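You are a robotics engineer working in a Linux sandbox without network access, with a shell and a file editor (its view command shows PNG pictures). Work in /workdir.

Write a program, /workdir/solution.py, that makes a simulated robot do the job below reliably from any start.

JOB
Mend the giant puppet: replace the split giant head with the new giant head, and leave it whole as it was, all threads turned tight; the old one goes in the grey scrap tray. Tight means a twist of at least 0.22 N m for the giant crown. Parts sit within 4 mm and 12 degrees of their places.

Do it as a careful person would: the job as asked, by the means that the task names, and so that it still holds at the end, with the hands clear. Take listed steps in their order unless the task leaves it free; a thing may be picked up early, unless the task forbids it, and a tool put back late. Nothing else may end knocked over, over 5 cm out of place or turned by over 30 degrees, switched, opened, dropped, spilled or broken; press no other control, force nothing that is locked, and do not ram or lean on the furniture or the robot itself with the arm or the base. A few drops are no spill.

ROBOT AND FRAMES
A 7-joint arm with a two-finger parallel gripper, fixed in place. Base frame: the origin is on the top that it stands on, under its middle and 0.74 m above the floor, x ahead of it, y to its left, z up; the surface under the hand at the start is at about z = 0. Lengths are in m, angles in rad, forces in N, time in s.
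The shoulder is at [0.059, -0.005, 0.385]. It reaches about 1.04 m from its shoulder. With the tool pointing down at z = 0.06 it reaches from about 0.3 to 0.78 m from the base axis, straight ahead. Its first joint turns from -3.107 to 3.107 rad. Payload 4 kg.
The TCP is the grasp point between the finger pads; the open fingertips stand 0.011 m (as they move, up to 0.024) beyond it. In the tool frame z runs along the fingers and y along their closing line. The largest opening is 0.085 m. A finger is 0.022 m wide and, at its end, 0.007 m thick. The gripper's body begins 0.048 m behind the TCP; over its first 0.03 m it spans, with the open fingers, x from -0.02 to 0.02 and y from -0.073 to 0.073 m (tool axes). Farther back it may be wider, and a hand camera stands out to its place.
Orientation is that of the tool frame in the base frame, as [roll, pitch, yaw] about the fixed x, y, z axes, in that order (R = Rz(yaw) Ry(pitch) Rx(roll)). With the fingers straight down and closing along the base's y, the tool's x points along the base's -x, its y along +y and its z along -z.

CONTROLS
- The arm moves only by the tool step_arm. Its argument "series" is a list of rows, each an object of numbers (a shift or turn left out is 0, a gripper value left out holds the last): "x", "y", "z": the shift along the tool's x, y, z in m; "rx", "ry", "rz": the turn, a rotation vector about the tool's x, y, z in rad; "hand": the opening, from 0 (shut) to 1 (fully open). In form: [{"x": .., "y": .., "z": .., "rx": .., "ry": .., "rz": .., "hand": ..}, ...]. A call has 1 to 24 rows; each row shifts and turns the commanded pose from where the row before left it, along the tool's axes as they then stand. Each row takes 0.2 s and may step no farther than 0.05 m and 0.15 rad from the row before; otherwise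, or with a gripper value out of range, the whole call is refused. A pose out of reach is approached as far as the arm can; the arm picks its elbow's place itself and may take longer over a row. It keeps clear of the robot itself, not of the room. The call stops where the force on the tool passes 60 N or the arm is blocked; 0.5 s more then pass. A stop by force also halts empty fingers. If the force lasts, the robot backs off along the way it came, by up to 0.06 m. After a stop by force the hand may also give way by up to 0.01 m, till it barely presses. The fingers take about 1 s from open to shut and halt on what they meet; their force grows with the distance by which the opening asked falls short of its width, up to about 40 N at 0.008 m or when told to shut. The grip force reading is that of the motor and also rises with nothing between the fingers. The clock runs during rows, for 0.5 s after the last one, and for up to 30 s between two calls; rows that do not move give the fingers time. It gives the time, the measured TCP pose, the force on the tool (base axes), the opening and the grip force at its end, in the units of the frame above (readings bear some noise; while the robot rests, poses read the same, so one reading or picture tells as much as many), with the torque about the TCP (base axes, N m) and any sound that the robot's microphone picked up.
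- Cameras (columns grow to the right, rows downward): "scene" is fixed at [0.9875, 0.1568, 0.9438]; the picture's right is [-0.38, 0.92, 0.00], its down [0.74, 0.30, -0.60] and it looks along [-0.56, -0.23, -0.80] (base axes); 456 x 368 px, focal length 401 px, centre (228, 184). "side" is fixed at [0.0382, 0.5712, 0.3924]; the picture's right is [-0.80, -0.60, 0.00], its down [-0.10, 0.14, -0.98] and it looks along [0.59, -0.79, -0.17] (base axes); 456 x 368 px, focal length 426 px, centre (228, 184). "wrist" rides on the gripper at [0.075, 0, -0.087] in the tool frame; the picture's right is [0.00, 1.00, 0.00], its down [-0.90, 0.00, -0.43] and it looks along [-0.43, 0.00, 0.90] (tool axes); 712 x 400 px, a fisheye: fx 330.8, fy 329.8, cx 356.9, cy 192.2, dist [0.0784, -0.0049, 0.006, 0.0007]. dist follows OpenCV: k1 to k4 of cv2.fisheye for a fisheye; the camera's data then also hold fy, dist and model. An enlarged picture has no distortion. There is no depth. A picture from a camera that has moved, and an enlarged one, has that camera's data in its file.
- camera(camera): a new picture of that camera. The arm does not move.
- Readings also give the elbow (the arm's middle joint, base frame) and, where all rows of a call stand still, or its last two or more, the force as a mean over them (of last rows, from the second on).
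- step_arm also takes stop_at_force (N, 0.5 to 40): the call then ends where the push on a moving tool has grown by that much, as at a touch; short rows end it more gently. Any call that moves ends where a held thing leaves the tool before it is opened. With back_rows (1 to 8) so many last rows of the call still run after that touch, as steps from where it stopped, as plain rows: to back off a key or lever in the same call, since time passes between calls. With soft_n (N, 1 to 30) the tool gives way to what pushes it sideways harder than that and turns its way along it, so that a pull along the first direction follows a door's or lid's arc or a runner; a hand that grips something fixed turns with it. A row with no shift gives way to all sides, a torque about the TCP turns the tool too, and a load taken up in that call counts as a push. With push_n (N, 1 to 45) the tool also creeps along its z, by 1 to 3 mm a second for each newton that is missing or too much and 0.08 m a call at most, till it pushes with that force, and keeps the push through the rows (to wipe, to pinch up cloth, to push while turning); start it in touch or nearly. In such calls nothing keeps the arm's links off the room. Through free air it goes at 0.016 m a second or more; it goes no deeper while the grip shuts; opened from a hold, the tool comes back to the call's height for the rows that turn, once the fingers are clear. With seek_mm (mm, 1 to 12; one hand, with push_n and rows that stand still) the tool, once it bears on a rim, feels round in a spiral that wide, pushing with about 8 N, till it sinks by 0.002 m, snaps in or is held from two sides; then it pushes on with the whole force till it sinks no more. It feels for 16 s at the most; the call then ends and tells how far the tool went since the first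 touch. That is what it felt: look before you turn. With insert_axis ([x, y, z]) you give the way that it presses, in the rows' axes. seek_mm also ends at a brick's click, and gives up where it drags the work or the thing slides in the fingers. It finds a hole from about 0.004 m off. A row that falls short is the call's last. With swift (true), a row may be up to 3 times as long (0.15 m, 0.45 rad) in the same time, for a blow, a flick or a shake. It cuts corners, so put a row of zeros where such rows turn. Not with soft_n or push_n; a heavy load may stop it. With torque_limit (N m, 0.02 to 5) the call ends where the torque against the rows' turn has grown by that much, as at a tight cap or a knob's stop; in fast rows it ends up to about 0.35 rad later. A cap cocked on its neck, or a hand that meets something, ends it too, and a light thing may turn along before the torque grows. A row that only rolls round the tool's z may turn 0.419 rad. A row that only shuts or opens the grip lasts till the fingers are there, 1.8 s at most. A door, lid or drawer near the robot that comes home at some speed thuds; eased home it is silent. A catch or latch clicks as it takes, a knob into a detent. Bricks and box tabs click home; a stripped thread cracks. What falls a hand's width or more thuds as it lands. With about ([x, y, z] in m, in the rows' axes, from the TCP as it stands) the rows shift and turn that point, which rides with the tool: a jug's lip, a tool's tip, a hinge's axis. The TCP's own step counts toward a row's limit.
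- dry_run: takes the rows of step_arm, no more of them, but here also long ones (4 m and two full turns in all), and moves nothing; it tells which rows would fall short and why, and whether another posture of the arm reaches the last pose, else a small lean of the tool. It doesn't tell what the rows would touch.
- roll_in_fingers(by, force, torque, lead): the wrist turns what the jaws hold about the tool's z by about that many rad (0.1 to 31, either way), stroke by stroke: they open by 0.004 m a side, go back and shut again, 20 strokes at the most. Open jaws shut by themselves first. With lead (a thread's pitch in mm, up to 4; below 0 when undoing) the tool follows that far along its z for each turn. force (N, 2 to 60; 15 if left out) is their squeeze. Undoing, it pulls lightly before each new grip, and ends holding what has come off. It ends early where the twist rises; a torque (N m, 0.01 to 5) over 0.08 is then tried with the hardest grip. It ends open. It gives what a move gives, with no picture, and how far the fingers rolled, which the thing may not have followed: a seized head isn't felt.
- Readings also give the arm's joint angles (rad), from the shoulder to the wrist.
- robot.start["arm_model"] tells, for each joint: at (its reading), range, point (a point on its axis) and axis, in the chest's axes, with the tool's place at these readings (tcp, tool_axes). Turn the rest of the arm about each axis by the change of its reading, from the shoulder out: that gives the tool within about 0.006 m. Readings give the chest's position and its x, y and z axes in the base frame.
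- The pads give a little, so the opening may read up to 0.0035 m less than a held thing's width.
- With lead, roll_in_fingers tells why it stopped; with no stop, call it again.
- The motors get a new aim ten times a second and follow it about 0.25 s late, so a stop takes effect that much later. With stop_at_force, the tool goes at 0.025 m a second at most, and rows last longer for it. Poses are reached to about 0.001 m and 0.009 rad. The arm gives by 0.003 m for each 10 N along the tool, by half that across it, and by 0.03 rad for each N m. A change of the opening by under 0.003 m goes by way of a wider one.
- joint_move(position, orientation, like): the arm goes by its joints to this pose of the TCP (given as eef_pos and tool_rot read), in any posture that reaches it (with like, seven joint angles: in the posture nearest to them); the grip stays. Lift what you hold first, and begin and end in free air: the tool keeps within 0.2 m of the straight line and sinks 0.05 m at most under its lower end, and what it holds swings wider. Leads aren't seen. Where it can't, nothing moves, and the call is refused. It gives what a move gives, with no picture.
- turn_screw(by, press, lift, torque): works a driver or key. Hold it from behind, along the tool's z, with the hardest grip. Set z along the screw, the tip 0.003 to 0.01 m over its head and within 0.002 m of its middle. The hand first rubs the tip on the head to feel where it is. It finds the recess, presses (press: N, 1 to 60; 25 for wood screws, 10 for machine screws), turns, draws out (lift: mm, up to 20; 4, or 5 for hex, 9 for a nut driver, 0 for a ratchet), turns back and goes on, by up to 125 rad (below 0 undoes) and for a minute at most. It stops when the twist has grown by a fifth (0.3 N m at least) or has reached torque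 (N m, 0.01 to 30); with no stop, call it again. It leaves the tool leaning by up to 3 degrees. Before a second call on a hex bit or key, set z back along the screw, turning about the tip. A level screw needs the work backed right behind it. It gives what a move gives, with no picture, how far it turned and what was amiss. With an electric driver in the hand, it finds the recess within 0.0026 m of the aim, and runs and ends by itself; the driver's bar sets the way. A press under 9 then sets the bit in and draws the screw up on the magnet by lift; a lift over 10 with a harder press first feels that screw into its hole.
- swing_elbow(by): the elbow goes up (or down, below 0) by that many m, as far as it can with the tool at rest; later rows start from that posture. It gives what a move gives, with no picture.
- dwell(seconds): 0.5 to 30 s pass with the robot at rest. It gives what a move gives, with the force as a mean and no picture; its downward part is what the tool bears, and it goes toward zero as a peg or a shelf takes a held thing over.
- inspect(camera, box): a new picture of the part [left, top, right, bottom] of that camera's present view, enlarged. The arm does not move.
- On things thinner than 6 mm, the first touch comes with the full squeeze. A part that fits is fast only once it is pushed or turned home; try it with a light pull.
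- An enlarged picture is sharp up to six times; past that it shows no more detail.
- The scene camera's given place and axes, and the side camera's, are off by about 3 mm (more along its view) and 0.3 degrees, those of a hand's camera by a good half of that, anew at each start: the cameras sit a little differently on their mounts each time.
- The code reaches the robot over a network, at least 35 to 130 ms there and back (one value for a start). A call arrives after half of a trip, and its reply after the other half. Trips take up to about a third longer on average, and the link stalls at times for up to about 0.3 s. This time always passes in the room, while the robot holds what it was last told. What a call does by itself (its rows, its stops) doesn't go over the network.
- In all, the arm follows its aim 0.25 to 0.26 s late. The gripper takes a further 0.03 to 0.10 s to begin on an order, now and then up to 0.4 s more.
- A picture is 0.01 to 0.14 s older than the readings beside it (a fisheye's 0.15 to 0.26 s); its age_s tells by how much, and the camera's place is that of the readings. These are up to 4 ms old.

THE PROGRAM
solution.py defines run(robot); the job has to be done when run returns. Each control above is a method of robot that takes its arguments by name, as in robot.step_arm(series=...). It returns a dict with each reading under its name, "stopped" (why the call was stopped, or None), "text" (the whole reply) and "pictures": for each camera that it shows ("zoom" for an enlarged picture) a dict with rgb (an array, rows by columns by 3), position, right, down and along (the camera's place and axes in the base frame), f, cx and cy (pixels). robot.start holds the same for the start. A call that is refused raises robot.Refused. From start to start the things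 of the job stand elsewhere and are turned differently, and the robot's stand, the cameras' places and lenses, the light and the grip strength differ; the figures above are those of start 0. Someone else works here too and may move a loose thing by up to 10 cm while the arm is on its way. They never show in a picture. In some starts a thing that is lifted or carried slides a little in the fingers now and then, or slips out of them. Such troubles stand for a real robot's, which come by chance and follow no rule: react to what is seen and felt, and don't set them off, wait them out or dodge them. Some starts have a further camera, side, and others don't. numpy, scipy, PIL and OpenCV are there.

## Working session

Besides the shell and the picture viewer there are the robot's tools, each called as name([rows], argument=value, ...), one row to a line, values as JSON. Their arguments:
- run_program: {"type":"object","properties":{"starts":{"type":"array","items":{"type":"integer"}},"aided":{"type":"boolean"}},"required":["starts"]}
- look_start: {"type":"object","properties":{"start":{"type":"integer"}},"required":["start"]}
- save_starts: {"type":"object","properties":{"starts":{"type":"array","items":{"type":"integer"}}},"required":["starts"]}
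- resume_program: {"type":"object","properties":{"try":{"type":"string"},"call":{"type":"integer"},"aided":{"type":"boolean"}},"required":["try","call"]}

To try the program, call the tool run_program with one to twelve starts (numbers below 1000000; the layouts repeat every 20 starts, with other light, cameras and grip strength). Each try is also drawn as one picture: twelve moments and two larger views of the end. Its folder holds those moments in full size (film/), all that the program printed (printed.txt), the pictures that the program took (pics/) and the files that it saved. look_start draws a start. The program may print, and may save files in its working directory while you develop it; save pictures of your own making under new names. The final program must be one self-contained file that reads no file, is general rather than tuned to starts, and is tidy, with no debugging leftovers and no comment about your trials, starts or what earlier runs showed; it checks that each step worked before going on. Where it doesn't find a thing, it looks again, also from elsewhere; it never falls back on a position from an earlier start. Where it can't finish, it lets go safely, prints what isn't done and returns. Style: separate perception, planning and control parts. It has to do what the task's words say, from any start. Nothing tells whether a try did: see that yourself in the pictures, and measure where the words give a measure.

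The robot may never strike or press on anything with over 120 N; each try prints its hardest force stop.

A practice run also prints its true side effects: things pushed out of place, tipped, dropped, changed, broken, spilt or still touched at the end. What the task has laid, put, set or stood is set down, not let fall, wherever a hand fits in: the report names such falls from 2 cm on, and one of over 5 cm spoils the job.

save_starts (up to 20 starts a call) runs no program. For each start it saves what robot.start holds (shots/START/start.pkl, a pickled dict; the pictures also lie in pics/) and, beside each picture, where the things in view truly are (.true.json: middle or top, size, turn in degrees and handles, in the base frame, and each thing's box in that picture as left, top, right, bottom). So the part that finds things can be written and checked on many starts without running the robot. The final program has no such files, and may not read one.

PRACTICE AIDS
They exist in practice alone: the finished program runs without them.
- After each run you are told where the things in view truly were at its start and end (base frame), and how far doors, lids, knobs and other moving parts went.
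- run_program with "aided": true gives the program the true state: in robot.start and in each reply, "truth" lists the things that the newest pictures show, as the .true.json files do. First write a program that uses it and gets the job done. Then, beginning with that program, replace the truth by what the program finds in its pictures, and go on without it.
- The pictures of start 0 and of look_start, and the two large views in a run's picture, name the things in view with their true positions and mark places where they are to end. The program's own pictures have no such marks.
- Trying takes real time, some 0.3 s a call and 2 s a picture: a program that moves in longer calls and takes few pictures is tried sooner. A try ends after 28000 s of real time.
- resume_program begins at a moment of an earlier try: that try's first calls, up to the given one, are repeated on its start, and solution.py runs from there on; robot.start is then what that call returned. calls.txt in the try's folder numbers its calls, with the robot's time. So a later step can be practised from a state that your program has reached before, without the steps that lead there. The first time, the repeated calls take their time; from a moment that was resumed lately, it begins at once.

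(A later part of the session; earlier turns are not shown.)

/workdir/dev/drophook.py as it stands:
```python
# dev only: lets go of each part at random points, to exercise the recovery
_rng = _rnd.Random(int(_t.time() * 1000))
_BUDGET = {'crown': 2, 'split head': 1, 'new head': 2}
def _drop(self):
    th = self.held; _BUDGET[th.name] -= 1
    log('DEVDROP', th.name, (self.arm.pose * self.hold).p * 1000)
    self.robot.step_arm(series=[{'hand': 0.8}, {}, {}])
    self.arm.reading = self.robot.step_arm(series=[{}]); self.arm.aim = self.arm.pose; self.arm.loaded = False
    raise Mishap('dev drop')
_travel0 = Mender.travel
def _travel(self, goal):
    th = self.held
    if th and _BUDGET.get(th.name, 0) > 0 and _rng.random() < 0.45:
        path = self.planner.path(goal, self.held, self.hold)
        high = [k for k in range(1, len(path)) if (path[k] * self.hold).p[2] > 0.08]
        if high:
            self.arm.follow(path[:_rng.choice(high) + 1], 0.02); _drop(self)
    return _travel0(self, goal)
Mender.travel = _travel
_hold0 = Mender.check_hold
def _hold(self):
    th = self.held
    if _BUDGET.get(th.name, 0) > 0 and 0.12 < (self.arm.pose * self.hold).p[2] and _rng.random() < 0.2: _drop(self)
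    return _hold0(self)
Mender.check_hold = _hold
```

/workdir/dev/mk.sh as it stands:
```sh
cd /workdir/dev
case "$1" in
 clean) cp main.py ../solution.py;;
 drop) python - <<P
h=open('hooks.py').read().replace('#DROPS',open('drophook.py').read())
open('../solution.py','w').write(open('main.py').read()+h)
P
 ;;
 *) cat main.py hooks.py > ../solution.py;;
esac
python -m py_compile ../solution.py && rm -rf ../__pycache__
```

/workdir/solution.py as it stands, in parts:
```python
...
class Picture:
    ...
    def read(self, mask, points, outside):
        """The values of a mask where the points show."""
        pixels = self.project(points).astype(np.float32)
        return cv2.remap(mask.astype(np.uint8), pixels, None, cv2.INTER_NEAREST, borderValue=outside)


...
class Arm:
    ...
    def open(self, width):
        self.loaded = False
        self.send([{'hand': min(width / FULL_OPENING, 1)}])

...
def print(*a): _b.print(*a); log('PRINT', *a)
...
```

run_program(starts=[440,431,432,433,434,435,436,438,439,443], aided=true)

```text
start 440: the program ran to its end; ended at 940 s after 612 calls; force stops 0; side effects: none; picture: runs/036_start440/film.png
truly, at the start (base frame, m): new giant head middle [0.43, 0.019, 0.036], turned -143.0 degrees; giant crown middle [0.493, -0.147, 0.208], turned 171.0 degrees; split giant head middle [0.494, -0.143, 0.148], turned 171.0 degrees; grey scrap tray top [0.744, -0.198, 0.004], turned 171.0 degrees; blue paint tin middle [0.347, 0.202, 0.025], turned 175.0 degrees
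truly, at the end (base frame, m): new giant head middle [0.493, -0.143, 0.148], turned 171.0 degrees; giant crown middle [0.493, -0.147, 0.208], turned -106.0 degrees; split giant head middle [0.751, -0.195, 0.032], turned -167.0 degrees; grey scrap tray top [0.747, -0.196, 0.004], turned 171.0 degrees
Trying again: it slipped out of the fingers.
Trying again: dev drop.
Trying again: dev drop.
The crown is tight at 0.40 N m.
The puppet is mended.

start 431: the program ran to its end; ended at 657 s after 443 calls; force stops 0; side effects: none; picture: runs/036_start431/film.png
truly, at the start (base frame, m): new giant head middle [0.205, -0.205, 0.036], turned 32.0 degrees; giant crown middle [0.387, -0.253, 0.208], turned 171.0 degrees; split giant head middle [0.388, -0.249, 0.148], turned 171.0 degrees; grey scrap tray top [0.677, -0.225, 0.004], turned -160.0 degrees
truly, at the end (base frame, m): new giant head middle [0.387, -0.249, 0.148], turned 170.0 degrees; giant crown middle [0.387, -0.253, 0.208], turned 105.0 degrees; split giant head middle [0.674, -0.226, 0.04], turned -113.0 degrees
Trying again: dev drop.
The crown is tight at 0.36 N m.
The puppet is mended.

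start 432: the program ran to its end; ended at 1165 s after 830 calls; force stops 0; side effects: none; picture: runs/036_start432/film.png
truly, at the start (base frame, m): new giant head middle [0.206, -0.187, 0.036], turned -159.0 degrees; giant crown middle [0.422, -0.217, 0.208], turned 171.0 degrees; split giant head middle [0.423, -0.214, 0.148], turned 171.0 degrees; grey scrap tray top [0.682, -0.24, 0.004], turned 154.0 degrees
truly, at the end (base frame, m): new giant head middle [0.423, -0.213, 0.148], turned 171.0 degrees; giant crown middle [0.422, -0.217, 0.208], turned -171.0 degrees; split giant head middle [0.678, -0.238, 0.04], turned -114.0 degrees; grey scrap tray top [0.682, -0.24, 0.004], turned 154.0 degrees
Trying again: dev drop.
Trying again: dev drop.
The crown is tight at 0.39 N m.
The puppet is mended.

start 433: the program ran to its end; ended at 4956 s after 2435 calls; force stops 0; side effects: none; picture: runs/036_start433/film.png
truly, at the start (base frame, m): new giant head middle [0.25, -0.185, 0.036], turned 71.0 degrees; giant crown middle [0.422, -0.217, 0.208], turned 171.0 degrees; split giant head middle [0.423, -0.214, 0.148], turned 171.0 degrees; grey scrap tray top [0.655, -0.126, 0.004], turned 136.0 degrees
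truly, at the end (base frame, m): new giant head middle [0.423, -0.214, 0.148], turned 171.0 degrees; giant crown middle [0.308, -0.35, 0.03], turned 134.0 degrees; split giant head middle [0.654, -0.123, 0.04], turned 38.0 degrees; grey scrap tray top [0.655, -0.126, 0.004], turned 136.0 degrees
Trying again: dev drop.
Trying again: dev drop.
Trying again: dev drop.
Trying again: the crown could not be gripped.
Trying again: the crown could not be gripped.
Trying again: the crown could not be gripped.
Trying again: the crown could not be gripped.
Trying again: the crown could not be gripped.
Trying again: the crown could not be gripped.
Not done: screwing the crown on (the crown could not be gripped).

start 434: the program ran to its end; ended at 815 s after 543 calls; force stops 0; side effects: none; picture: runs/036_start434/film.png
truly, at the start (base frame, m): new giant head middle [0.4, -0.161, 0.036], turned -105.0 degrees; giant crown middle [0.387, -0.323, 0.208], turned 171.0 degrees; split giant head middle [0.387, -0.32, 0.148], turned 171.0 degrees; grey scrap tray top [0.602, -0.223, 0.004], turned 149.0 degrees
truly, at the end (base frame, m): new giant head middle [0.388, -0.319, 0.148], turned 171.0 degrees; giant crown middle [0.387, -0.323, 0.208], turned 101.0 degrees; split giant head middle [0.6, -0.221, 0.04], turned -114.0 degrees; grey scrap tray top [0.602, -0.223, 0.004], turned 149.0 degrees
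Trying again: dev drop.
Trying again: dev drop.
The crown is tight at 0.37 N m.
The puppet is mended.

start 435: the program ran to its end; ended at 848 s after 585 calls; force stops 0; side effects: none; picture: runs/036_start435/film.png
truly, at the start (base frame, m): new giant head middle [0.122, -0.235, 0.036], turned -142.0 degrees; giant crown middle [0.195, -0.402, 0.208], turned 126.0 degrees; split giant head middle [0.198, -0.4, 0.148], turned 126.0 degrees; grey scrap tray top [0.386, -0.593, 0.004], turned 123.0 degrees; blue paint tin middle [0.338, -0.053, 0.025], turned 130.0 degrees
truly, at the end (base frame, m): new giant head middle [0.198, -0.4, 0.148], turned 122.0 degrees; giant crown middle [0.195, -0.402, 0.208], turned 54.0 degrees; split giant head middle [0.385, -0.589, 0.04], turned -144.0 degrees; grey scrap tray top [0.386, -0.593, 0.004], turned 123.0 degrees
Trying again: dev drop.
Trying again: dev drop.
The crown is tight at 0.36 N m.
The puppet is mended.

start 436: the program ran to its end; ended at 743 s after 483 calls; force stops 0; side effects: none; picture: runs/036_start436/film.png
truly, at the start (base frame, m): new giant head middle [0.197, -0.203, 0.036], turned -37.0 degrees; giant crown middle [0.387, -0.182, 0.208], turned 171.0 degrees; split giant head middle [0.388, -0.178, 0.148], turned 171.0 degrees; grey scrap tray top [0.607, -0.219, 0.004], turned -172.0 degrees; grey scrap tray middle [0.607, -0.219, 0.018], turned -172.0 degrees; giant leaflet middle [0.344, -0.447, 0.133], turned 171.0 degrees
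truly, at the end (base frame, m): new giant head middle [0.387, -0.178, 0.148], turned 171.0 degrees; giant crown middle [0.387, -0.182, 0.208], turned -125.0 degrees; split giant head middle [0.609, -0.219, 0.023], turned 24.0 degrees; grey scrap tray top [0.607, -0.219, 0.004], turned -172.0 degrees
Trying again: dev drop.
The crown is tight at 0.46 N m.
The puppet is mended.

start 438: the program ran to its end; ended at 624 s after 436 calls; force stops 0; side effects: none; picture: runs/036_start438/film.png
truly, at the start (base frame, m): new giant head middle [0.24, -0.169, 0.036], turned 139.0 degrees; giant crown middle [0.422, -0.217, 0.208], turned 171.0 degrees; split giant head middle [0.423, -0.214, 0.148], turned 171.0 degrees; grey scrap tray top [0.646, -0.266, 0.004], turned -153.0 degrees
truly, at the end (base frame, m): new giant head middle [0.423, -0.213, 0.148], turned 170.0 degrees; giant crown middle [0.422, -0.217, 0.208], turned 103.0 degrees; split giant head middle [0.644, -0.266, 0.04], turned -114.0 degrees; grey scrap tray top [0.646, -0.266, 0.004], turned -153.0 degrees
Trying again: dev drop.
The crown is tight at 0.44 N m.
The puppet is mended.

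start 439: the program ran to its end; ended at 875 s after 567 calls; force stops 0; side effects: none; picture: runs/036_start439/film.png
truly, at the start (base frame, m): new giant head middle [0.265, -0.175, 0.036], turned -180.0 degrees; giant crown middle [0.387, -0.253, 0.208], turned 171.0 degrees; split giant head middle [0.388, -0.249, 0.148], turned 171.0 degrees; grey scrap tray top [0.639, -0.35, 0.004], turned 162.0 degrees
truly, at the end (base frame, m): new giant head middle [0.388, -0.249, 0.148], turned 171.0 degrees; giant crown middle [0.387, -0.253, 0.208], turned -124.0 degrees; split giant head middle [0.636, -0.35, 0.04], turned -115.0 degrees; grey scrap tray top [0.639, -0.35, 0.004], turned 162.0 degrees
Trying again: dev drop.
Trying again: dev drop.
The crown is tight at 0.39 N m.
The puppet is mended.

start 443: the program ran to its end; ended at 1106 s after 735 calls; force stops 0; side effects: none; picture: runs/036_start443/film.png
truly, at the start (base frame, m): new giant head middle [0.136, -0.23, 0.036], turned -153.0 degrees; giant crown middle [0.145, -0.452, 0.208], turned 126.0 degrees; split giant head middle [0.148, -0.45, 0.148], turned 126.0 degrees; grey scrap tray top [0.26, -0.682, 0.004], turned 131.0 degrees; giant leaflet middle [-0.073, -0.609, 0.133], turned 126.0 degrees
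truly, at the end (base frame, m): new giant head middle [0.147, -0.45, 0.148], turned 125.0 degrees; giant crown middle [0.145, -0.452, 0.208], turned 175.0 degrees; split giant head middle [0.258, -0.681, 0.03], turned -43.0 degrees; grey scrap tray top [0.26, -0.682, 0.004], turned 131.0 degrees
Trying again: dev drop.
Trying again: dev drop.
Trying again: dev drop.
The crown is tight at 0.36 N m.
The puppet is mended.
```

```bash
cd /workdir; grep -n "screw_on_crown" runs/036_start433/log.txt | head -3; grep -n -A70 "DEVDROP crown" runs/036_start433/log.txt | cut -c1-200 | head -30; L=$(grep -n "screw_on_crown" runs/036_start433/log.txt | head -1 | cut -d: -f1); sed -n "$L,+60p" runs/036_start433/log.txt | cut -c1-200; echo; grep -A14 "> slide_down_post" runs/036_start435/log.txt | tail -18 | cut -c1-170
```

```text
130: > screw_on_crown() #438 t=669
151: > screw_on_crown() #484 t=743
290: > screw_on_crown() #807 t=1416
143:DEVDROP crown [ 304.3 -362.5  126.3]
144-PRINT Trying again: dev drop.
145- > recover(crown) #471 t=721
146-   - look_on_post(crown) False pose None q 0.82 0.76 cpu 0.9
147-   > overview(crown) #478 t=732
148-     - observe(crown) True [ 315.1 -349.6   31.2] tilt 127 err [ -4.9 -14.6 -13.3] truetilt 19 q 0.80 0.96 cpu 1.8
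149-   < overview(crown)  [ 315.1 -349.6   31.2] tilt 127 err [ -4.9 -14.6 -13.3] truetilt 19  cpu 6.8
150- < recover(crown)  [ 315.1 -349.6   31.2] tilt 127 err [ -4.9 -14.6 -13.3] truetilt 19  cpu 7.7
151- > screw_on_crown() #484 t=743
152-   > overview(crown) #484 t=743
153-     - observe(crown) True [ 314.4 -347.4   28.4] tilt 120 err [ -3.9 -15.5 -13.6] truetilt 19 q 0.82 0.96 cpu 1.8
154-   < overview(crown)  [ 314.4 -347.4   28.4] tilt 120 err [ -3.9 -15.5 -13.6] truetilt 19  cpu 5.7
155-   > grasp(crown) #490 t=752
156-     - choose(crown) None [ 314.4 -347.4   28.4] tilt 120 err [ -3.9 -15.5 -13.6] truetilt 19  cpu 0.2
157-     - choose(crown) None [ 314.4 -347.4   28.4] tilt 120 err [ -3.9 -15.5 -13.6] truetilt 19  cpu 0.2
158-     - choose_rough(crown) None [ 314.4 -347.4   28.4] tilt 120 err [ -3.9 -15.5 -13.6] truetilt 19  cpu 3.2
159-     > overview() #491 t=755
160-     - observe(crown) True [ 306.5 -349.3    0.1] tilt 0 err [-1.5  0.7 -5.9] truetilt 19 q 0.90 0.71 cpu 1.6
161-     - observe(crown) True [ 306.9 -346.     0. ] tilt 0 err [-1.1  4.  -6. ] truetilt 19 q 0.86 0.71 cpu 1.7
162-     - observe(crown) True [ 308.3 -349.2    0.1] tilt 0 err [ 0.3  0.8 -5.9] truetilt 19 q 0.85 0.76 cpu 1.4
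163-     - choose(crown) None [ 308.3 -349.2    0.1] tilt 0 err [ 0.3  0.8 -5.9] truetilt 19  cpu 0.2
164-     - choose(crown) None [ 308.3 -349.2    0.1] tilt 0 err [ 0.3  0.8 -5.9] truetilt 19  cpu 0.2
165-     - choose_rough(crown) twist 2.24 lean 0.00 open 0.052 -> [ 258.3 -262.6    0.1] tilt 0.00 purpose 2 [ 308.3 -349.2    0.1] tilt 0 err [ 0.3  0.8 -5.9] truetilt 19  cpu 2.7
166-     - observe(crown) True [ 307.6 -349.    29. ] tilt 123 err [ -2.4 -19.  -14. ] truetilt 19 q 0.81 0.90 cpu 2.1
167-     - choose(crown) None [ 307.6 -349.    29. ] tilt 123 err [ -2.4 -19.  -14. ] truetilt 19  cpu 0.2
168-     - choose(crown) None [ 307.6 -349.    29. ] tilt 123 err [ -2.4 -19.  -14. ] truetilt 19  cpu 0.1
169-     - choose_rough(crown) None [ 307.6 -349.    29. ] tilt 123 err [ -2.4 -19.  -14. ] truetilt 19  cpu 2.0
170-     > overview() #516 t=800
171-     - observe(crown) True [ 306.6 -349.3    0.1] tilt 0 err [-1.4  0.8 -5.9] truetilt 19 q 0.91 0.71 cpu 1.6
172-     - observe(crown) True [ 306.8 -345.9    0.1] tilt 0 err [-1.2  4.1 -5.9] truetilt 19 q 0.85 0.71 cpu 1.5
 > screw_on_crown() #438 t=669
   > overview(crown) #438 t=669
     - observe(crown) True [420.6 -59.3   0. ] tilt 0 err [0.6 0.7 0. ] truetilt 0 q 0.97 0.99 cpu 1.8
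   < overview(crown)  [420.6 -59.3   0. ] tilt 0 err [0.6 0.7 0. ] truetilt 0  cpu 6.5
   > grasp(crown) #445 t=683
     - choose(crown) twist 0.00 lean 0.00 open 0.068 -> [ 422.3 -217.4  188. ] tilt 0.00 purpose 0 [420.6 -59.3   0. ] tilt 0 err [0.6 0.7 0. ] truetilt 0  cpu 0.6
     - observe(crown) True [420.6 -59.7   0. ] tilt 0 err [0.6 0.3 0. ] truetilt 0 q 0.96 0.97 cpu 1.7
     - choose(crown) twist 0.00 lean 0.00 open 0.068 -> [ 422.3 -217.4  188. ] tilt 0.00 purpose 0 [420.6 -59.7   0. ] tilt 0 err [0.6 0.3 0. ] truetilt 0  cpu 0.6
   < grasp(crown)  [420.6 -59.7   0. ] tilt 0 err [0.6 0.3 0. ] truetilt 0  cpu 3.8
   > lift(crown) #463 t=707
     - check_hold(crown)  [419.8 -59.7  10.3] tilt 1 err [-1.5  0.3 -1.7] truetilt 0 q 0.92 0.95 cpu 1.4
   < lift(crown)  [419.8 -59.7  10.3] tilt 1 err [-1.5  0.3 -1.7] truetilt 0  cpu 1.4
   > set_on_stud(crown) #467 t=709
DEVDROP crown [ 304.3 -362.5  126.3]
PRINT Trying again: dev drop.
 > recover(crown) #471 t=721
   - look_on_post(crown) False pose None q 0.82 0.76 cpu 0.9
   > overview(crown) #478 t=732
     - observe(crown) True [ 315.1 -349.6   31.2] tilt 127 err [ -4.9 -14.6 -13.3] truetilt 19 q 0.80 0.96 cpu 1.8
   < overview(crown)  [ 315.1 -349.6   31.2] tilt 127 err [ -4.9 -14.6 -13.3] truetilt 19  cpu 6.8
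 < recover(crown)  [ 315.1 -349.6   31.2] tilt 127 err [ -4.9 -14.6 -13.3] truetilt 19  cpu 7.7
 > screw_on_crown() #484 t=743
   > overview(crown) #484 t=743
     - observe(crown) True [ 314.4 -347.4   28.4] tilt 120 err [ -3.9 -15.5 -13.6] truetilt 19 q 0.82 0.96 cpu 1.8
   < overview(crown)  [ 314.4 -347.4   28.4] tilt 120 err [ -3.9 -15.5 -13.6] truetilt 19  cpu 5.7
   > grasp(crown) #490 t=752
     - choose(crown) None [ 314.4 -347.4   28.4] tilt 120 err [ -3.9 -15.5 -13.6] truetilt 19  cpu 0.2
     - choose(crown) None [ 314.4 -347.4   28.4] tilt 120 err [ -3.9 -15.5 -13.6] truetilt 19  cpu 0.2
     - choose_rough(crown) None [ 314.4 -347.4   28.4] tilt 120 err [ -3.9 -15.5 -13.6] truetilt 19  cpu 3.2
     > overview() #491 t=755
     - observe(crown) True [ 306.5 -349.3    0.1] tilt 0 err [-1.5  0.7 -5.9] truetilt 19 q 0.90 0.71 cpu 1.6
     - observe(crown) True [ 306.9 -346.     0. ] tilt 0 err [-1.1  4.  -6. ] truetilt 19 q 0.86 0.71 cpu 1.7
     - observe(crown) True [ 308.3 -349.2    0.1] tilt 0 err [ 0.3  0.8 -5.9] truetilt 19 q 0.85 0.76 cpu 1.4
     - choose(crown) None [ 308.3 -349.2    0.1] tilt 0 err [ 0.3  0.8 -5.9] truetilt 19  cpu 0.2
     - choose(crown) None [ 308.3 -349.2    0.1] tilt 0 err [ 0.3  0.8 -5.9] truetilt 19  cpu 0.2
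     - choose_rough(crown) twist 2.24 lean 0.00 open 0.052 -> [ 258.3 -262.6    0.1] tilt 0.00 purpose 2 [ 308.3 -349.2    0.1] tilt 0 err [ 0.3  0.8 -5.9] truetilt 19  cpu 2.7
     - observe(crown) True [ 307.6 -349.    29. ] tilt 123 err [ -2.4 -19.  -14. ] truetilt 19 q 0.81 0.90 cpu 2.1
     - choose(crown) None [ 307.6 -349.    29. ] tilt 123 err [ -2.4 -19.  -14. ] truetilt 19  cpu 0.2
     - choose(crown) None [ 307.6 -349.    29. ] tilt 123 err [ -2.4 -19.  -14. ] truetilt 19  cpu 0.1
     - choose_rough(crown) None [ 307.6 -349.    29. ] tilt 123 err [ -2.4 -19.  -14. ] truetilt 19  cpu 2.0
     > overview() #516 t=800
     - observe(crown) True [ 306.6 -349.3    0.1] tilt 0 err [-1.4  0.8 -5.9] truetilt 19 q 0.91 0.71 cpu 1.6
     - observe(crown) True [ 306.8 -345.9    0.1] tilt 0 err [-1.2  4.1 -5.9] truetilt 19 q 0.85 0.71 cpu 1.5
     - observe(crown) True [ 308.6 -348.9    0.3] tilt 0 err [ 0.6  1.1 -5.7] truetilt 19 q 0.85 0.76 cpu 1.4
     - choose(crown) None [ 308.6 -348.9    0.3] tilt 0 err [ 0.6  1.1 -5.7] truetilt 19  cpu 0.2
     - choose(crown) None [ 308.6 -348.9    0.3] tilt 0 err [ 0.6  1.1 -5.7] truetilt 19  cpu 0.3
     - choose_rough(crown) twist 2.24 lean 0.00 open 0.052 -> [ 263.6 -271.     0.3] tilt 0.00 purpose 2 [ 308.6 -348.9    0.3] tilt 0 err [ 0.6  1.1 -5.7] truetilt 19  cpu 2.4
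     - observe(crown) True [ 307.5 -348.9   29. ] tilt 123 err [ -1.9 -19.  -14. ] truetilt 19 q 0.80 0.92 cpu 1.4
     - choose(crown) None [ 307.5 -348.9   29. ] tilt 123 err [ -1.9 -19.  -14. ] truetilt 19  cpu 0.1
     - choose(crown) None [ 307.5 -348.9   29. ] tilt 123 err [ -1.9 -19.  -14. ] truetilt 19  cpu 0.1
     - choose_rough(crown) None [ 307.5 -348.9   29. ] tilt 123 err [ -1.9 -19.  -14. ] truetilt 19  cpu 1.9
     > overview() #542 t=853
     - observe(crown) True [ 306.3 -349.3    0.1] tilt 0 err [-1.7  0.7 -5.9] truetilt 19 q 0.91 0.71 cpu 1.7
     - observe(crown) True [ 306.7 -346.2    0. ] tilt 0 err [-1.3  3.8 -6. ] truetilt 19 q 0.86 0.71 cpu 1.4
     - observe(crown) True [ 308.5 -349.2    0.2] tilt 0 err [ 0.5  0.9 -5.8] truetilt 19 q 0.85 0.78 cpu 1.3
     - choose(crown) None [ 308.5 -349.2    0.2] tilt 0 err [ 0.5  0.9 -5.8] truetilt 19  cpu 0.2
     - choose(crown) None [ 308.5 -349.2    0.2] tilt 0 err [ 0.5  0.9 -5.8] truetilt 19  cpu 0.2
     - choose_rough(crown) twist 2.24 lean 0.00 open 0.052 -> [ 258.5 -262.5    0.2] tilt 0.00 purpose 2 [ 308.5 -349.2    0.2] tilt 0 err [ 0.5  0.9 -5.8] truetilt 19  cpu 2.7
     - observe(crown) True [ 308.8 -348.8   28.6] tilt 121 err [ -4.4 -18.8 -13.8] truetilt 19 q 0.81 0.89 cpu 1.5
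     - choose(crown) None [ 308.8 -348.8   28.6] tilt 121 err [ -4.4 -18.8 -13.8] truetilt 19  cpu 0.1
     - choose(crown) None [ 308.8 -348.8   28.6] tilt 121 err [ -4.4 -18.8 -13.8] truetilt 19  cpu 0.1

   > slide_down_post(new head) #386 t=565
     - check_hold(new head)  [ 193.9 -402.1  210.8] tilt 1 err [ 0.2  0.9 -0.2] truetilt 1 dyaw 0 q 0.93 0.98 cpu 1.5
     - check_hold(new head)  [ 193.8 -402.3  202.1] tilt 0 err [0.3 0.2 0.1] truetilt 1 dyaw 1 q 0.93 0.96 cpu 1.2
     - check_hold(new head)  [ 194.9 -402.1  202. ] tilt 0 err [ 0.4  0.4 -0. ] truetilt 1 dyaw 1 q 0.94 0.97 cpu 1.2
     - check_hold(new head)  [ 193.5 -402.6  182.6] tilt 4 err [0.9 0.  0.2] truetilt 4 dyaw 0 q 0.93 0.89 cpu 1.1
     - check_hold(new head)  [ 194.4 -402.   183.4] tilt 0 err [-0.2  0.5  0.4] truetilt 0 dyaw 1 q 0.94 0.95 cpu 1.2
      #414 [0.1938, -0.4027, 0.1713] F [-0.5, -0.1, 0.7] T 0.02 w 0.0513 stopped in row 3: TOUCH
     - check_hold(new head)  [ 194.2 -402.   112.3] tilt 0 err [-0.2 -0.   0.3] truetilt 0 dyaw 1 q 0.92 0.71 cpu 1.2
   < slide_down_post(new head)  [ 194.2 -402.   112.3] tilt 0 err [-0.2 -0.   0.3] truetilt 0 dyaw 1  cpu 7.5
   - observe(new head) True [ 194.4 -401.5  112.1] tilt 1 err [0.  0.3 0.2] truetilt 0 dyaw 0 q 0.94 0.80 cpu 0.7
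 > screw_on_crown() #422 t=605
   > overview(crown) #422 t=605
     - observe(crown) True [  89.4 -488.2    0. ] tilt 0 err [-1.6  0.8  0. ] truetilt 0 q 0.98 0.97 cpu 1.7
   < overview(crown)  [  89.4 -488.2    0. ] tilt 0 err [-1.6  0.8  0. ] truetilt 0  cpu 6.0
   > grasp(crown) #429 t=620
```

```bash
cd /workdir; cp dev/main.py dev/main_v7.py; sh dev/mk.sh clean; cmp dev/main.py solution.py && echo same; grep -n -i -E "truth|open\(['\"]|pickle|dev |start [0-9]|trial|TODO" solution.py; python -m pyflakes solution.py 2>/dev/null; wc -l solution.py
```

```text
same
1767 solution.py
```

run_program(starts=[1010,1011,1012,1013,1014,1015,1016,1017,1018,1019])

```text
start 1010: the program ran to its end; ended at 624 s after 422 calls; force stops 0; side effects: none; picture: runs/037_start1010/film.png
truly, at the start (base frame, m): new giant head middle [0.368, -0.113, 0.036], turned 35.0 degrees; giant crown middle [0.493, -0.217, 0.208], turned 171.0 degrees; split giant head middle [0.494, -0.214, 0.148], turned 171.0 degrees; grey scrap tray top [0.773, -0.182, 0.004], turned -169.0 degrees
truly, at the end (base frame, m): new giant head middle [0.494, -0.213, 0.148], turned 171.0 degrees; giant crown middle [0.493, -0.217, 0.208], turned -143.0 degrees; split giant head middle [0.769, -0.181, 0.04], turned -99.0 degrees; grey scrap tray top [0.773, -0.182, 0.004], turned -169.0 degrees
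The crown is tight at 0.38 N m.
The puppet is mended.

start 1011: the program ran to its end; ended at 668 s after 453 calls; force stops 0; side effects: none; picture: runs/037_start1011/film.png
truly, at the start (base frame, m): new giant head middle [0.205, -0.205, 0.036], turned 32.0 degrees; giant crown middle [0.387, -0.253, 0.208], turned 171.0 degrees; split giant head middle [0.388, -0.249, 0.148], turned 171.0 degrees; grey scrap tray top [0.677, -0.225, 0.004], turned -160.0 degrees; giant leaflet middle [0.344, -0.518, 0.133], turned 171.0 degrees
truly, at the end (base frame, m): new giant head middle [0.388, -0.249, 0.148], turned 171.0 degrees; giant crown middle [0.387, -0.253, 0.208], turned -145.0 degrees; split giant head middle [0.674, -0.223, 0.04], turned -114.0 degrees; grey scrap tray top [0.677, -0.225, 0.004], turned -160.0 degrees
The crown is tight at 0.40 N m.
The puppet is mended.

start 1012: the program ran to its end; ended at 633 s after 416 calls; force stops 0; side effects: none; picture: runs/037_start1012/film.png
truly, at the start (base frame, m): new giant head middle [0.206, -0.187, 0.036], turned -159.0 degrees; giant crown middle [0.422, -0.217, 0.208], turned 171.0 degrees; split giant head middle [0.423, -0.214, 0.148], turned 171.0 degrees; grey scrap tray top [0.682, -0.24, 0.004], turned 154.0 degrees
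truly, at the end (base frame, m): new giant head middle [0.423, -0.214, 0.148], turned 171.0 degrees; giant crown middle [0.422, -0.217, 0.208], turned -145.0 degrees; split giant head middle [0.68, -0.239, 0.04], turned -114.0 degrees; grey scrap tray top [0.682, -0.24, 0.004], turned 154.0 degrees
The crown is tight at 0.39 N m.
The puppet is mended.

start 1013: the program ran to its end; ended at 645 s after 436 calls; force stops 0; side effects: none; picture: runs/037_start1013/film.png
truly, at the start (base frame, m): new giant head middle [0.25, -0.185, 0.036], turned 71.0 degrees; giant crown middle [0.422, -0.217, 0.208], turned 171.0 degrees; split giant head middle [0.423, -0.214, 0.148], turned 171.0 degrees; grey scrap tray top [0.655, -0.126, 0.004], turned 136.0 degrees
truly, at the end (base frame, m): new giant head middle [0.423, -0.213, 0.148], turned 170.0 degrees; giant crown middle [0.422, -0.217, 0.208], turned -143.0 degrees; split giant head middle [0.653, -0.127, 0.04], turned -99.0 degrees; grey scrap tray top [0.655, -0.126, 0.004], turned 136.0 degrees
The crown is tight at 0.38 N m.
The puppet is mended.

start 1014: the program ran to its end; ended at 634 s after 450 calls; force stops 0; side effects: none; picture: runs/037_start1014/film.png
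truly, at the start (base frame, m): new giant head middle [0.4, -0.161, 0.036], turned -105.0 degrees; giant crown middle [0.387, -0.323, 0.208], turned 171.0 degrees; split giant head middle [0.388, -0.32, 0.148], turned 171.0 degrees; grey scrap tray top [0.602, -0.223, 0.004], turned 149.0 degrees
truly, at the end (base frame, m): new giant head middle [0.388, -0.32, 0.148], turned 170.0 degrees; giant crown middle [0.387, -0.323, 0.208], turned -137.0 degrees; split giant head middle [0.601, -0.22, 0.04], turned -114.0 degrees; grey scrap tray top [0.602, -0.223, 0.004], turned 149.0 degrees
The crown is tight at 0.36 N m.
The puppet is mended.

start 1015: the program ran to its end; ended at 654 s after 438 calls; force stops 0; side effects: none; picture: runs/037_start1015/film.png
truly, at the start (base frame, m): new giant head middle [0.122, -0.235, 0.036], turned -142.0 degrees; giant crown middle [0.195, -0.402, 0.208], turned 126.0 degrees; split giant head middle [0.198, -0.4, 0.148], turned 126.0 degrees; grey scrap tray top [0.386, -0.593, 0.004], turned 123.0 degrees
truly, at the end (base frame, m): new giant head middle [0.198, -0.4, 0.148], turned 126.0 degrees; giant crown middle [0.195, -0.402, 0.208], turned 173.0 degrees; split giant head middle [0.384, -0.591, 0.04], turned -144.0 degrees; grey scrap tray top [0.386, -0.593, 0.004], turned 123.0 degrees
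The crown is tight at 0.38 N m.
The puppet is mended.

start 1016: the program ran to its end; ended at 644 s after 425 calls; force stops 0; side effects: none; picture: runs/037_start1016/film.png
truly, at the start (base frame, m): new giant head middle [0.197, -0.203, 0.036], turned -37.0 degrees; giant crown middle [0.387, -0.182, 0.208], turned 171.0 degrees; split giant head middle [0.388, -0.178, 0.148], turned 171.0 degrees; grey scrap tray top [0.607, -0.219, 0.004], turned -172.0 degrees; giant leaflet middle [0.344, -0.447, 0.133], turned 171.0 degrees
truly, at the end (base frame, m): new giant head middle [0.387, -0.178, 0.148], turned 171.0 degrees; giant crown middle [0.387, -0.182, 0.208], turned -124.0 degrees; split giant head middle [0.604, -0.219, 0.04], turned -114.0 degrees; grey scrap tray top [0.607, -0.219, 0.004], turned -172.0 degrees
The crown is tight at 0.38 N m.
The puppet is mended.

start 1017: the program ran to its end; ended at 646 s after 442 calls; force stops 0; side effects: none; picture: runs/037_start1017/film.png
truly, at the start (base frame, m): new giant head middle [0.303, -0.025, 0.036], turned -74.0 degrees; giant crown middle [0.458, -0.111, 0.208], turned 171.0 degrees; split giant head middle [0.458, -0.107, 0.148], turned 171.0 degrees; grey scrap tray top [0.689, -0.059, 0.004], turned 172.0 degrees
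truly, at the end (base frame, m): new giant head middle [0.459, -0.107, 0.148], turned 170.0 degrees; giant crown middle [0.458, -0.111, 0.208], turned -115.0 degrees; split giant head middle [0.686, -0.058, 0.04], turned -99.0 degrees; grey scrap tray top [0.689, -0.059, 0.004], turned 172.0 degrees
The crown is tight at 0.37 N m.
The puppet is mended.

start 1018: the program ran to its end; ended at 618 s after 435 calls; force stops 0; side effects: none; picture: runs/037_start1018/film.png
truly, at the start (base frame, m): new giant head middle [0.24, -0.169, 0.036], turned 139.0 degrees; giant crown middle [0.422, -0.217, 0.208], turned 171.0 degrees; split giant head middle [0.423, -0.214, 0.148], turned 171.0 degrees; grey scrap tray top [0.646, -0.266, 0.004], turned -153.0 degrees
truly, at the end (base frame, m): new giant head middle [0.423, -0.213, 0.148], turned 171.0 degrees; giant crown middle [0.422, -0.217, 0.208], turned -144.0 degrees; split giant head middle [0.645, -0.266, 0.04], turned -115.0 degrees; grey scrap tray top [0.646, -0.266, 0.004], turned -153.0 degrees
The crown is tight at 0.40 N m.
The puppet is mended.

start 1019: the program ran to its end; ended at 616 s after 427 calls; force stops 0; side effects: none; picture: runs/037_start1019/film.png
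truly, at the start (base frame, m): new giant head middle [0.265, -0.175, 0.036], turned -180.0 degrees; giant crown middle [0.387, -0.253, 0.208], turned 171.0 degrees; split giant head middle [0.388, -0.249, 0.148], turned 171.0 degrees; grey scrap tray top [0.639, -0.35, 0.004], turned 162.0 degrees
truly, at the end (base frame, m): new giant head middle [0.387, -0.248, 0.148], turned 171.0 degrees; giant crown middle [0.387, -0.253, 0.208], turned -135.0 degrees; split giant head middle [0.639, -0.35, 0.04], turned -114.0 degrees; grey scrap tray top [0.639, -0.35, 0.004], turned 162.0 degrees
The crown is tight at 0.36 N m.
The puppet is mended.
```

```bash
cd /workdir; cmp dev/main.py solution.py && cmp solution.py runs/037_start1010/solution.py && echo "same as tried"; cat runs/037_*/printed.txt | sort | uniq -c; ls runs | tail -3
```

```text
same as tried
      2 The crown is tight at 0.36 N m.
      1 The crown is tight at 0.37 N m.
      4 The crown is tight at 0.38 N m.
      1 The crown is tight at 0.39 N m.
      2 The crown is tight at 0.40 N m.
     10 The puppet is mended.
037_start1017
037_start1018
037_start1019
```

View /workdir/runs/037_start1015/film.png

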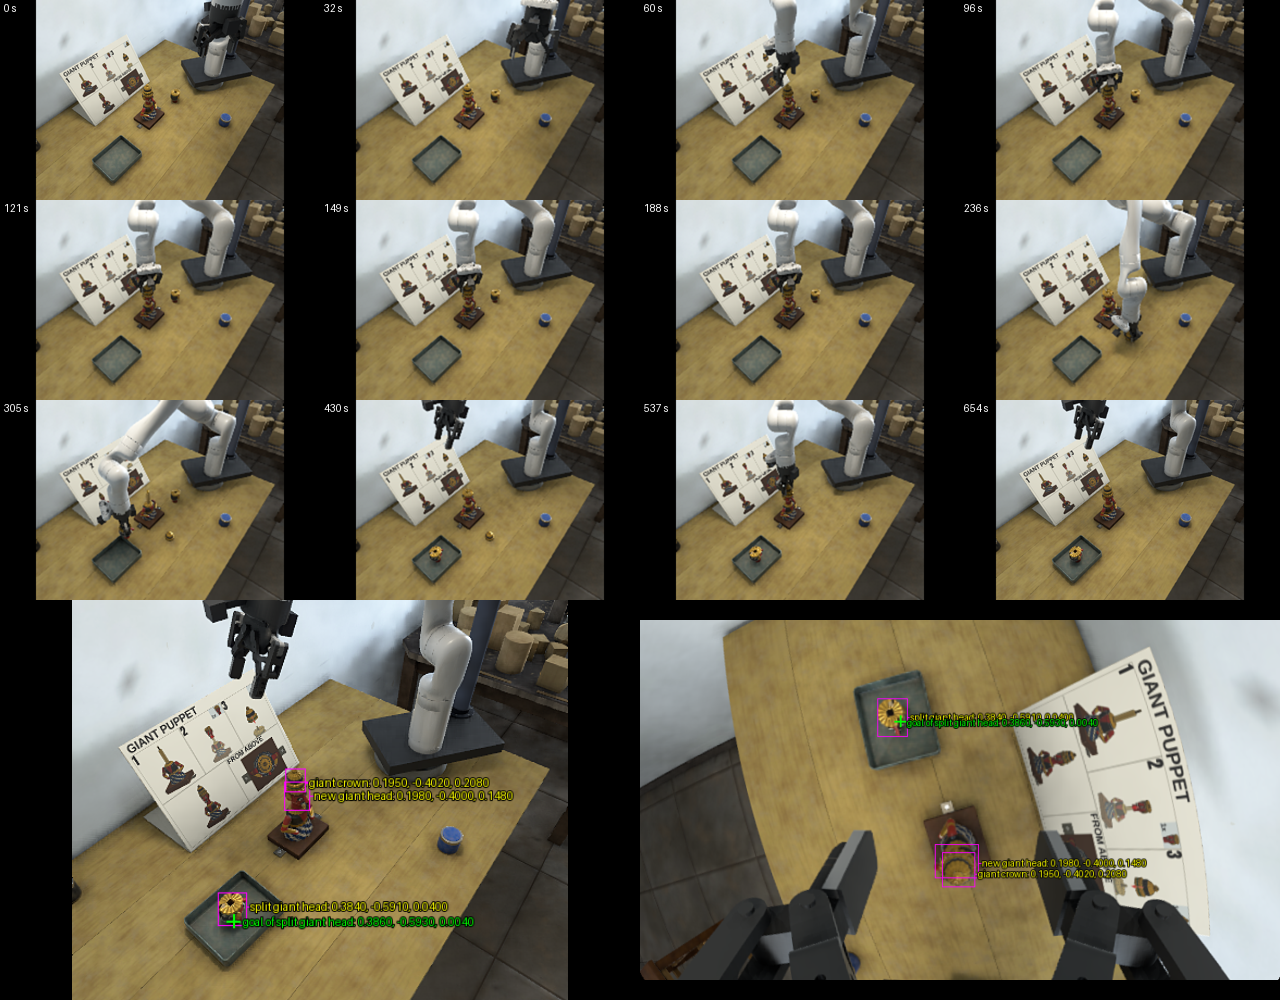

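run_program(starts=[1020,1021,1022,1023,1024,1025,1026,1027,1028,1029])

```text
start 1020: the program ran to its end; ended at 635 s after 455 calls; force stops 0; side effects: none; picture: runs/038_start1020/film.png
truly, at the start (base frame, m): new giant head middle [0.43, 0.019, 0.036], turned -143.0 degrees; giant crown middle [0.493, -0.147, 0.208], turned 171.0 degrees; split giant head middle [0.494, -0.143, 0.148], turned 171.0 degrees; grey scrap tray top [0.744, -0.198, 0.004], turned 171.0 degrees
truly, at the end (base frame, m): new giant head middle [0.493, -0.143, 0.148], turned 171.0 degrees; giant crown middle [0.493, -0.147, 0.208], turned -145.0 degrees; split giant head middle [0.745, -0.197, 0.04], turned -99.0 degrees; grey scrap tray top [0.744, -0.198, 0.004], turned 171.0 degrees
The crown is tight at 0.44 N m.
The puppet is mended.

start 1021: the program ran to its end; ended at 611 s after 424 calls; force stops 0; side effects: none; picture: runs/038_start1021/film.png
truly, at the start (base frame, m): new giant head middle [0.279, -0.204, 0.036], turned 142.0 degrees; giant crown middle [0.493, -0.217, 0.208], turned 171.0 degrees; split giant head middle [0.494, -0.214, 0.148], turned 171.0 degrees; grey scrap tray top [0.737, -0.223, 0.004], turned 148.0 degrees; giant leaflet middle [0.45, -0.482, 0.133], turned 171.0 degrees
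truly, at the end (base frame, m): new giant head middle [0.493, -0.213, 0.148], turned 171.0 degrees; giant crown middle [0.493, -0.217, 0.208], turned 158.0 degrees; split giant head middle [0.734, -0.224, 0.04], turned -114.0 degrees; grey scrap tray top [0.737, -0.223, 0.004], turned 148.0 degrees
Trying again: it slipped out of the fingers.
The crown is tight at 0.37 N m.
The puppet is mended.

start 1022: the program ran to its end; ended at 625 s after 438 calls; force stops 0; side effects: none; picture: runs/038_start1022/film.png
truly, at the start (base frame, m): new giant head middle [0.268, -0.159, 0.036], turned -30.0 degrees; giant crown middle [0.422, -0.217, 0.208], turned 171.0 degrees; split giant head middle [0.423, -0.214, 0.148], turned 171.0 degrees; grey scrap tray top [0.684, -0.196, 0.004], turned 166.0 degrees
truly, at the end (base frame, m): new giant head middle [0.423, -0.214, 0.148], turned 171.0 degrees; giant crown middle [0.422, -0.217, 0.208], turned -146.0 degrees; split giant head middle [0.681, -0.193, 0.04], turned -99.0 degrees; grey scrap tray top [0.684, -0.196, 0.004], turned 166.0 degrees
The crown is tight at 0.36 N m.
The puppet is mended.

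start 1023: the program ran to its end; ended at 676 s after 448 calls; force stops 0; side effects: none; picture: runs/038_start1023/film.png
truly, at the start (base frame, m): new giant head middle [0.136, -0.23, 0.036], turned -153.0 degrees; giant crown middle [0.145, -0.452, 0.208], turned 126.0 degrees; split giant head middle [0.148, -0.45, 0.148], turned 126.0 degrees; grey scrap tray top [0.259, -0.682, 0.004], turned 131.0 degrees
truly, at the end (base frame, m): new giant head middle [0.148, -0.45, 0.148], turned 125.0 degrees; giant crown middle [0.145, -0.452, 0.208], turned 171.0 degrees; split giant head middle [0.261, -0.682, 0.04], turned -159.0 degrees; grey scrap tray top [0.259, -0.682, 0.004], turned 131.0 degrees
The crown is tight at 0.37 N m.
The puppet is mended.

start 1024: the program ran to its end; ended at 666 s after 437 calls; force stops 0; side effects: none; picture: runs/038_start1024/film.png
truly, at the start (base frame, m): new giant head middle [0.528, -0.082, 0.036], turned 121.0 degrees; giant crown middle [0.493, -0.217, 0.208], turned 171.0 degrees; split giant head middle [0.494, -0.214, 0.148], turned 171.0 degrees; grey scrap tray top [0.71, -0.19, 0.004], turned -150.0 degrees
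truly, at the end (base frame, m): new giant head middle [0.493, -0.214, 0.148], turned 170.0 degrees; giant crown middle [0.493, -0.217, 0.208], turned -128.0 degrees; split giant head middle [0.709, -0.187, 0.04], turned -99.0 degrees; grey scrap tray top [0.71, -0.19, 0.004], turned -150.0 degrees
The crown is tight at 0.36 N m.
The puppet is mended.

start 1025: the program ran to its end; ended at 624 s after 414 calls; force stops 0; side effects: none; picture: runs/038_start1025/film.png
truly, at the start (base frame, m): new giant head middle [0.564, -0.124, 0.036], turned 160.0 degrees; giant crown middle [0.493, -0.288, 0.208], turned 171.0 degrees; split giant head middle [0.494, -0.284, 0.148], turned 171.0 degrees; grey scrap tray top [0.745, -0.338, 0.004], turned -176.0 degrees
truly, at the end (base frame, m): new giant head middle [0.494, -0.284, 0.148], turned 171.0 degrees; giant crown middle [0.493, -0.288, 0.208], turned -105.0 degrees; split giant head middle [0.742, -0.338, 0.04], turned -114.0 degrees; grey scrap tray top [0.745, -0.338, 0.004], turned -176.0 degrees
The crown is tight at 0.42 N m.
The puppet is mended.

start 1026: the program ran to its end; ended at 639 s after 430 calls; force stops 0; side effects: none; picture: runs/038_start1026/film.png
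truly, at the start (base frame, m): new giant head middle [0.252, -0.141, 0.036], turned 122.0 degrees; giant crown middle [0.422, -0.359, 0.208], turned 171.0 degrees; split giant head middle [0.423, -0.355, 0.148], turned 171.0 degrees; grey scrap tray top [0.696, -0.3, 0.004], turned 138.0 degrees; blue paint tin middle [0.276, -0.011, 0.025], turned 175.0 degrees
truly, at the end (base frame, m): new giant head middle [0.423, -0.355, 0.148], turned 171.0 degrees; giant crown middle [0.422, -0.359, 0.208], turned -143.0 degrees; split giant head middle [0.696, -0.298, 0.04], turned -114.0 degrees; grey scrap tray top [0.696, -0.3, 0.004], turned 138.0 degrees
The crown is tight at 0.37 N m.
The puppet is mended.

start 1027: the program ran to its end; ended at 642 s after 448 calls; force stops 0; side effects: none; picture: runs/038_start1027/film.png
truly, at the start (base frame, m): new giant head middle [0.549, -0.232, 0.036], turned -10.0 degrees; giant crown middle [0.493, -0.359, 0.208], turned 171.0 degrees; split giant head middle [0.494, -0.355, 0.148], turned 171.0 degrees; grey scrap tray top [0.746, -0.416, 0.004], turned -167.0 degrees
truly, at the end (base frame, m): new giant head middle [0.493, -0.355, 0.148], turned 171.0 degrees; giant crown middle [0.493, -0.359, 0.208], turned -136.0 degrees; split giant head middle [0.745, -0.417, 0.04], turned -113.0 degrees; grey scrap tray top [0.746, -0.416, 0.004], turned -167.0 degrees
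The crown is tight at 0.36 N m.
The puppet is mended.

start 1028: the program ran to its end; ended at 630 s after 457 calls; force stops 0; side effects: none; picture: runs/038_start1028/film.png
truly, at the start (base frame, m): new giant head middle [0.082, -0.245, 0.036], turned 66.0 degrees; giant crown middle [0.145, -0.452, 0.208], turned 126.0 degrees; split giant head middle [0.148, -0.45, 0.148], turned 126.0 degrees; grey scrap tray top [0.374, -0.607, 0.004], turned 95.0 degrees; giant leaflet middle [-0.074, -0.609, 0.133], turned 126.0 degrees
truly, at the end (base frame, m): new giant head middle [0.148, -0.45, 0.148], turned 125.0 degrees; giant crown middle [0.145, -0.452, 0.208], turned 167.0 degrees; split giant head middle [0.374, -0.605, 0.04], turned -159.0 degrees; grey scrap tray top [0.374, -0.607, 0.004], turned 95.0 degrees
The crown is tight at 0.41 N m.
The puppet is mended.

start 1029: the program ran to its end; ended at 624 s after 445 calls; force stops 0; side effects: none; picture: runs/038_start1029/film.png
truly, at the start (base frame, m): new giant head middle [0.323, -0.123, 0.036], turned 100.0 degrees; giant crown middle [0.422, -0.217, 0.208], turned 171.0 degrees; split giant head middle [0.423, -0.214, 0.148], turned 171.0 degrees; grey scrap tray top [0.648, -0.131, 0.004], turned -173.0 degrees
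truly, at the end (base frame, m): new giant head middle [0.423, -0.213, 0.148], turned 170.0 degrees; giant crown middle [0.422, -0.217, 0.208], turned -158.0 degrees; split giant head middle [0.647, -0.129, 0.04], turned -99.0 degrees; grey scrap tray top [0.648, -0.131, 0.004], turned -173.0 degrees
The crown is tight at 0.38 N m.
The puppet is mended.
```

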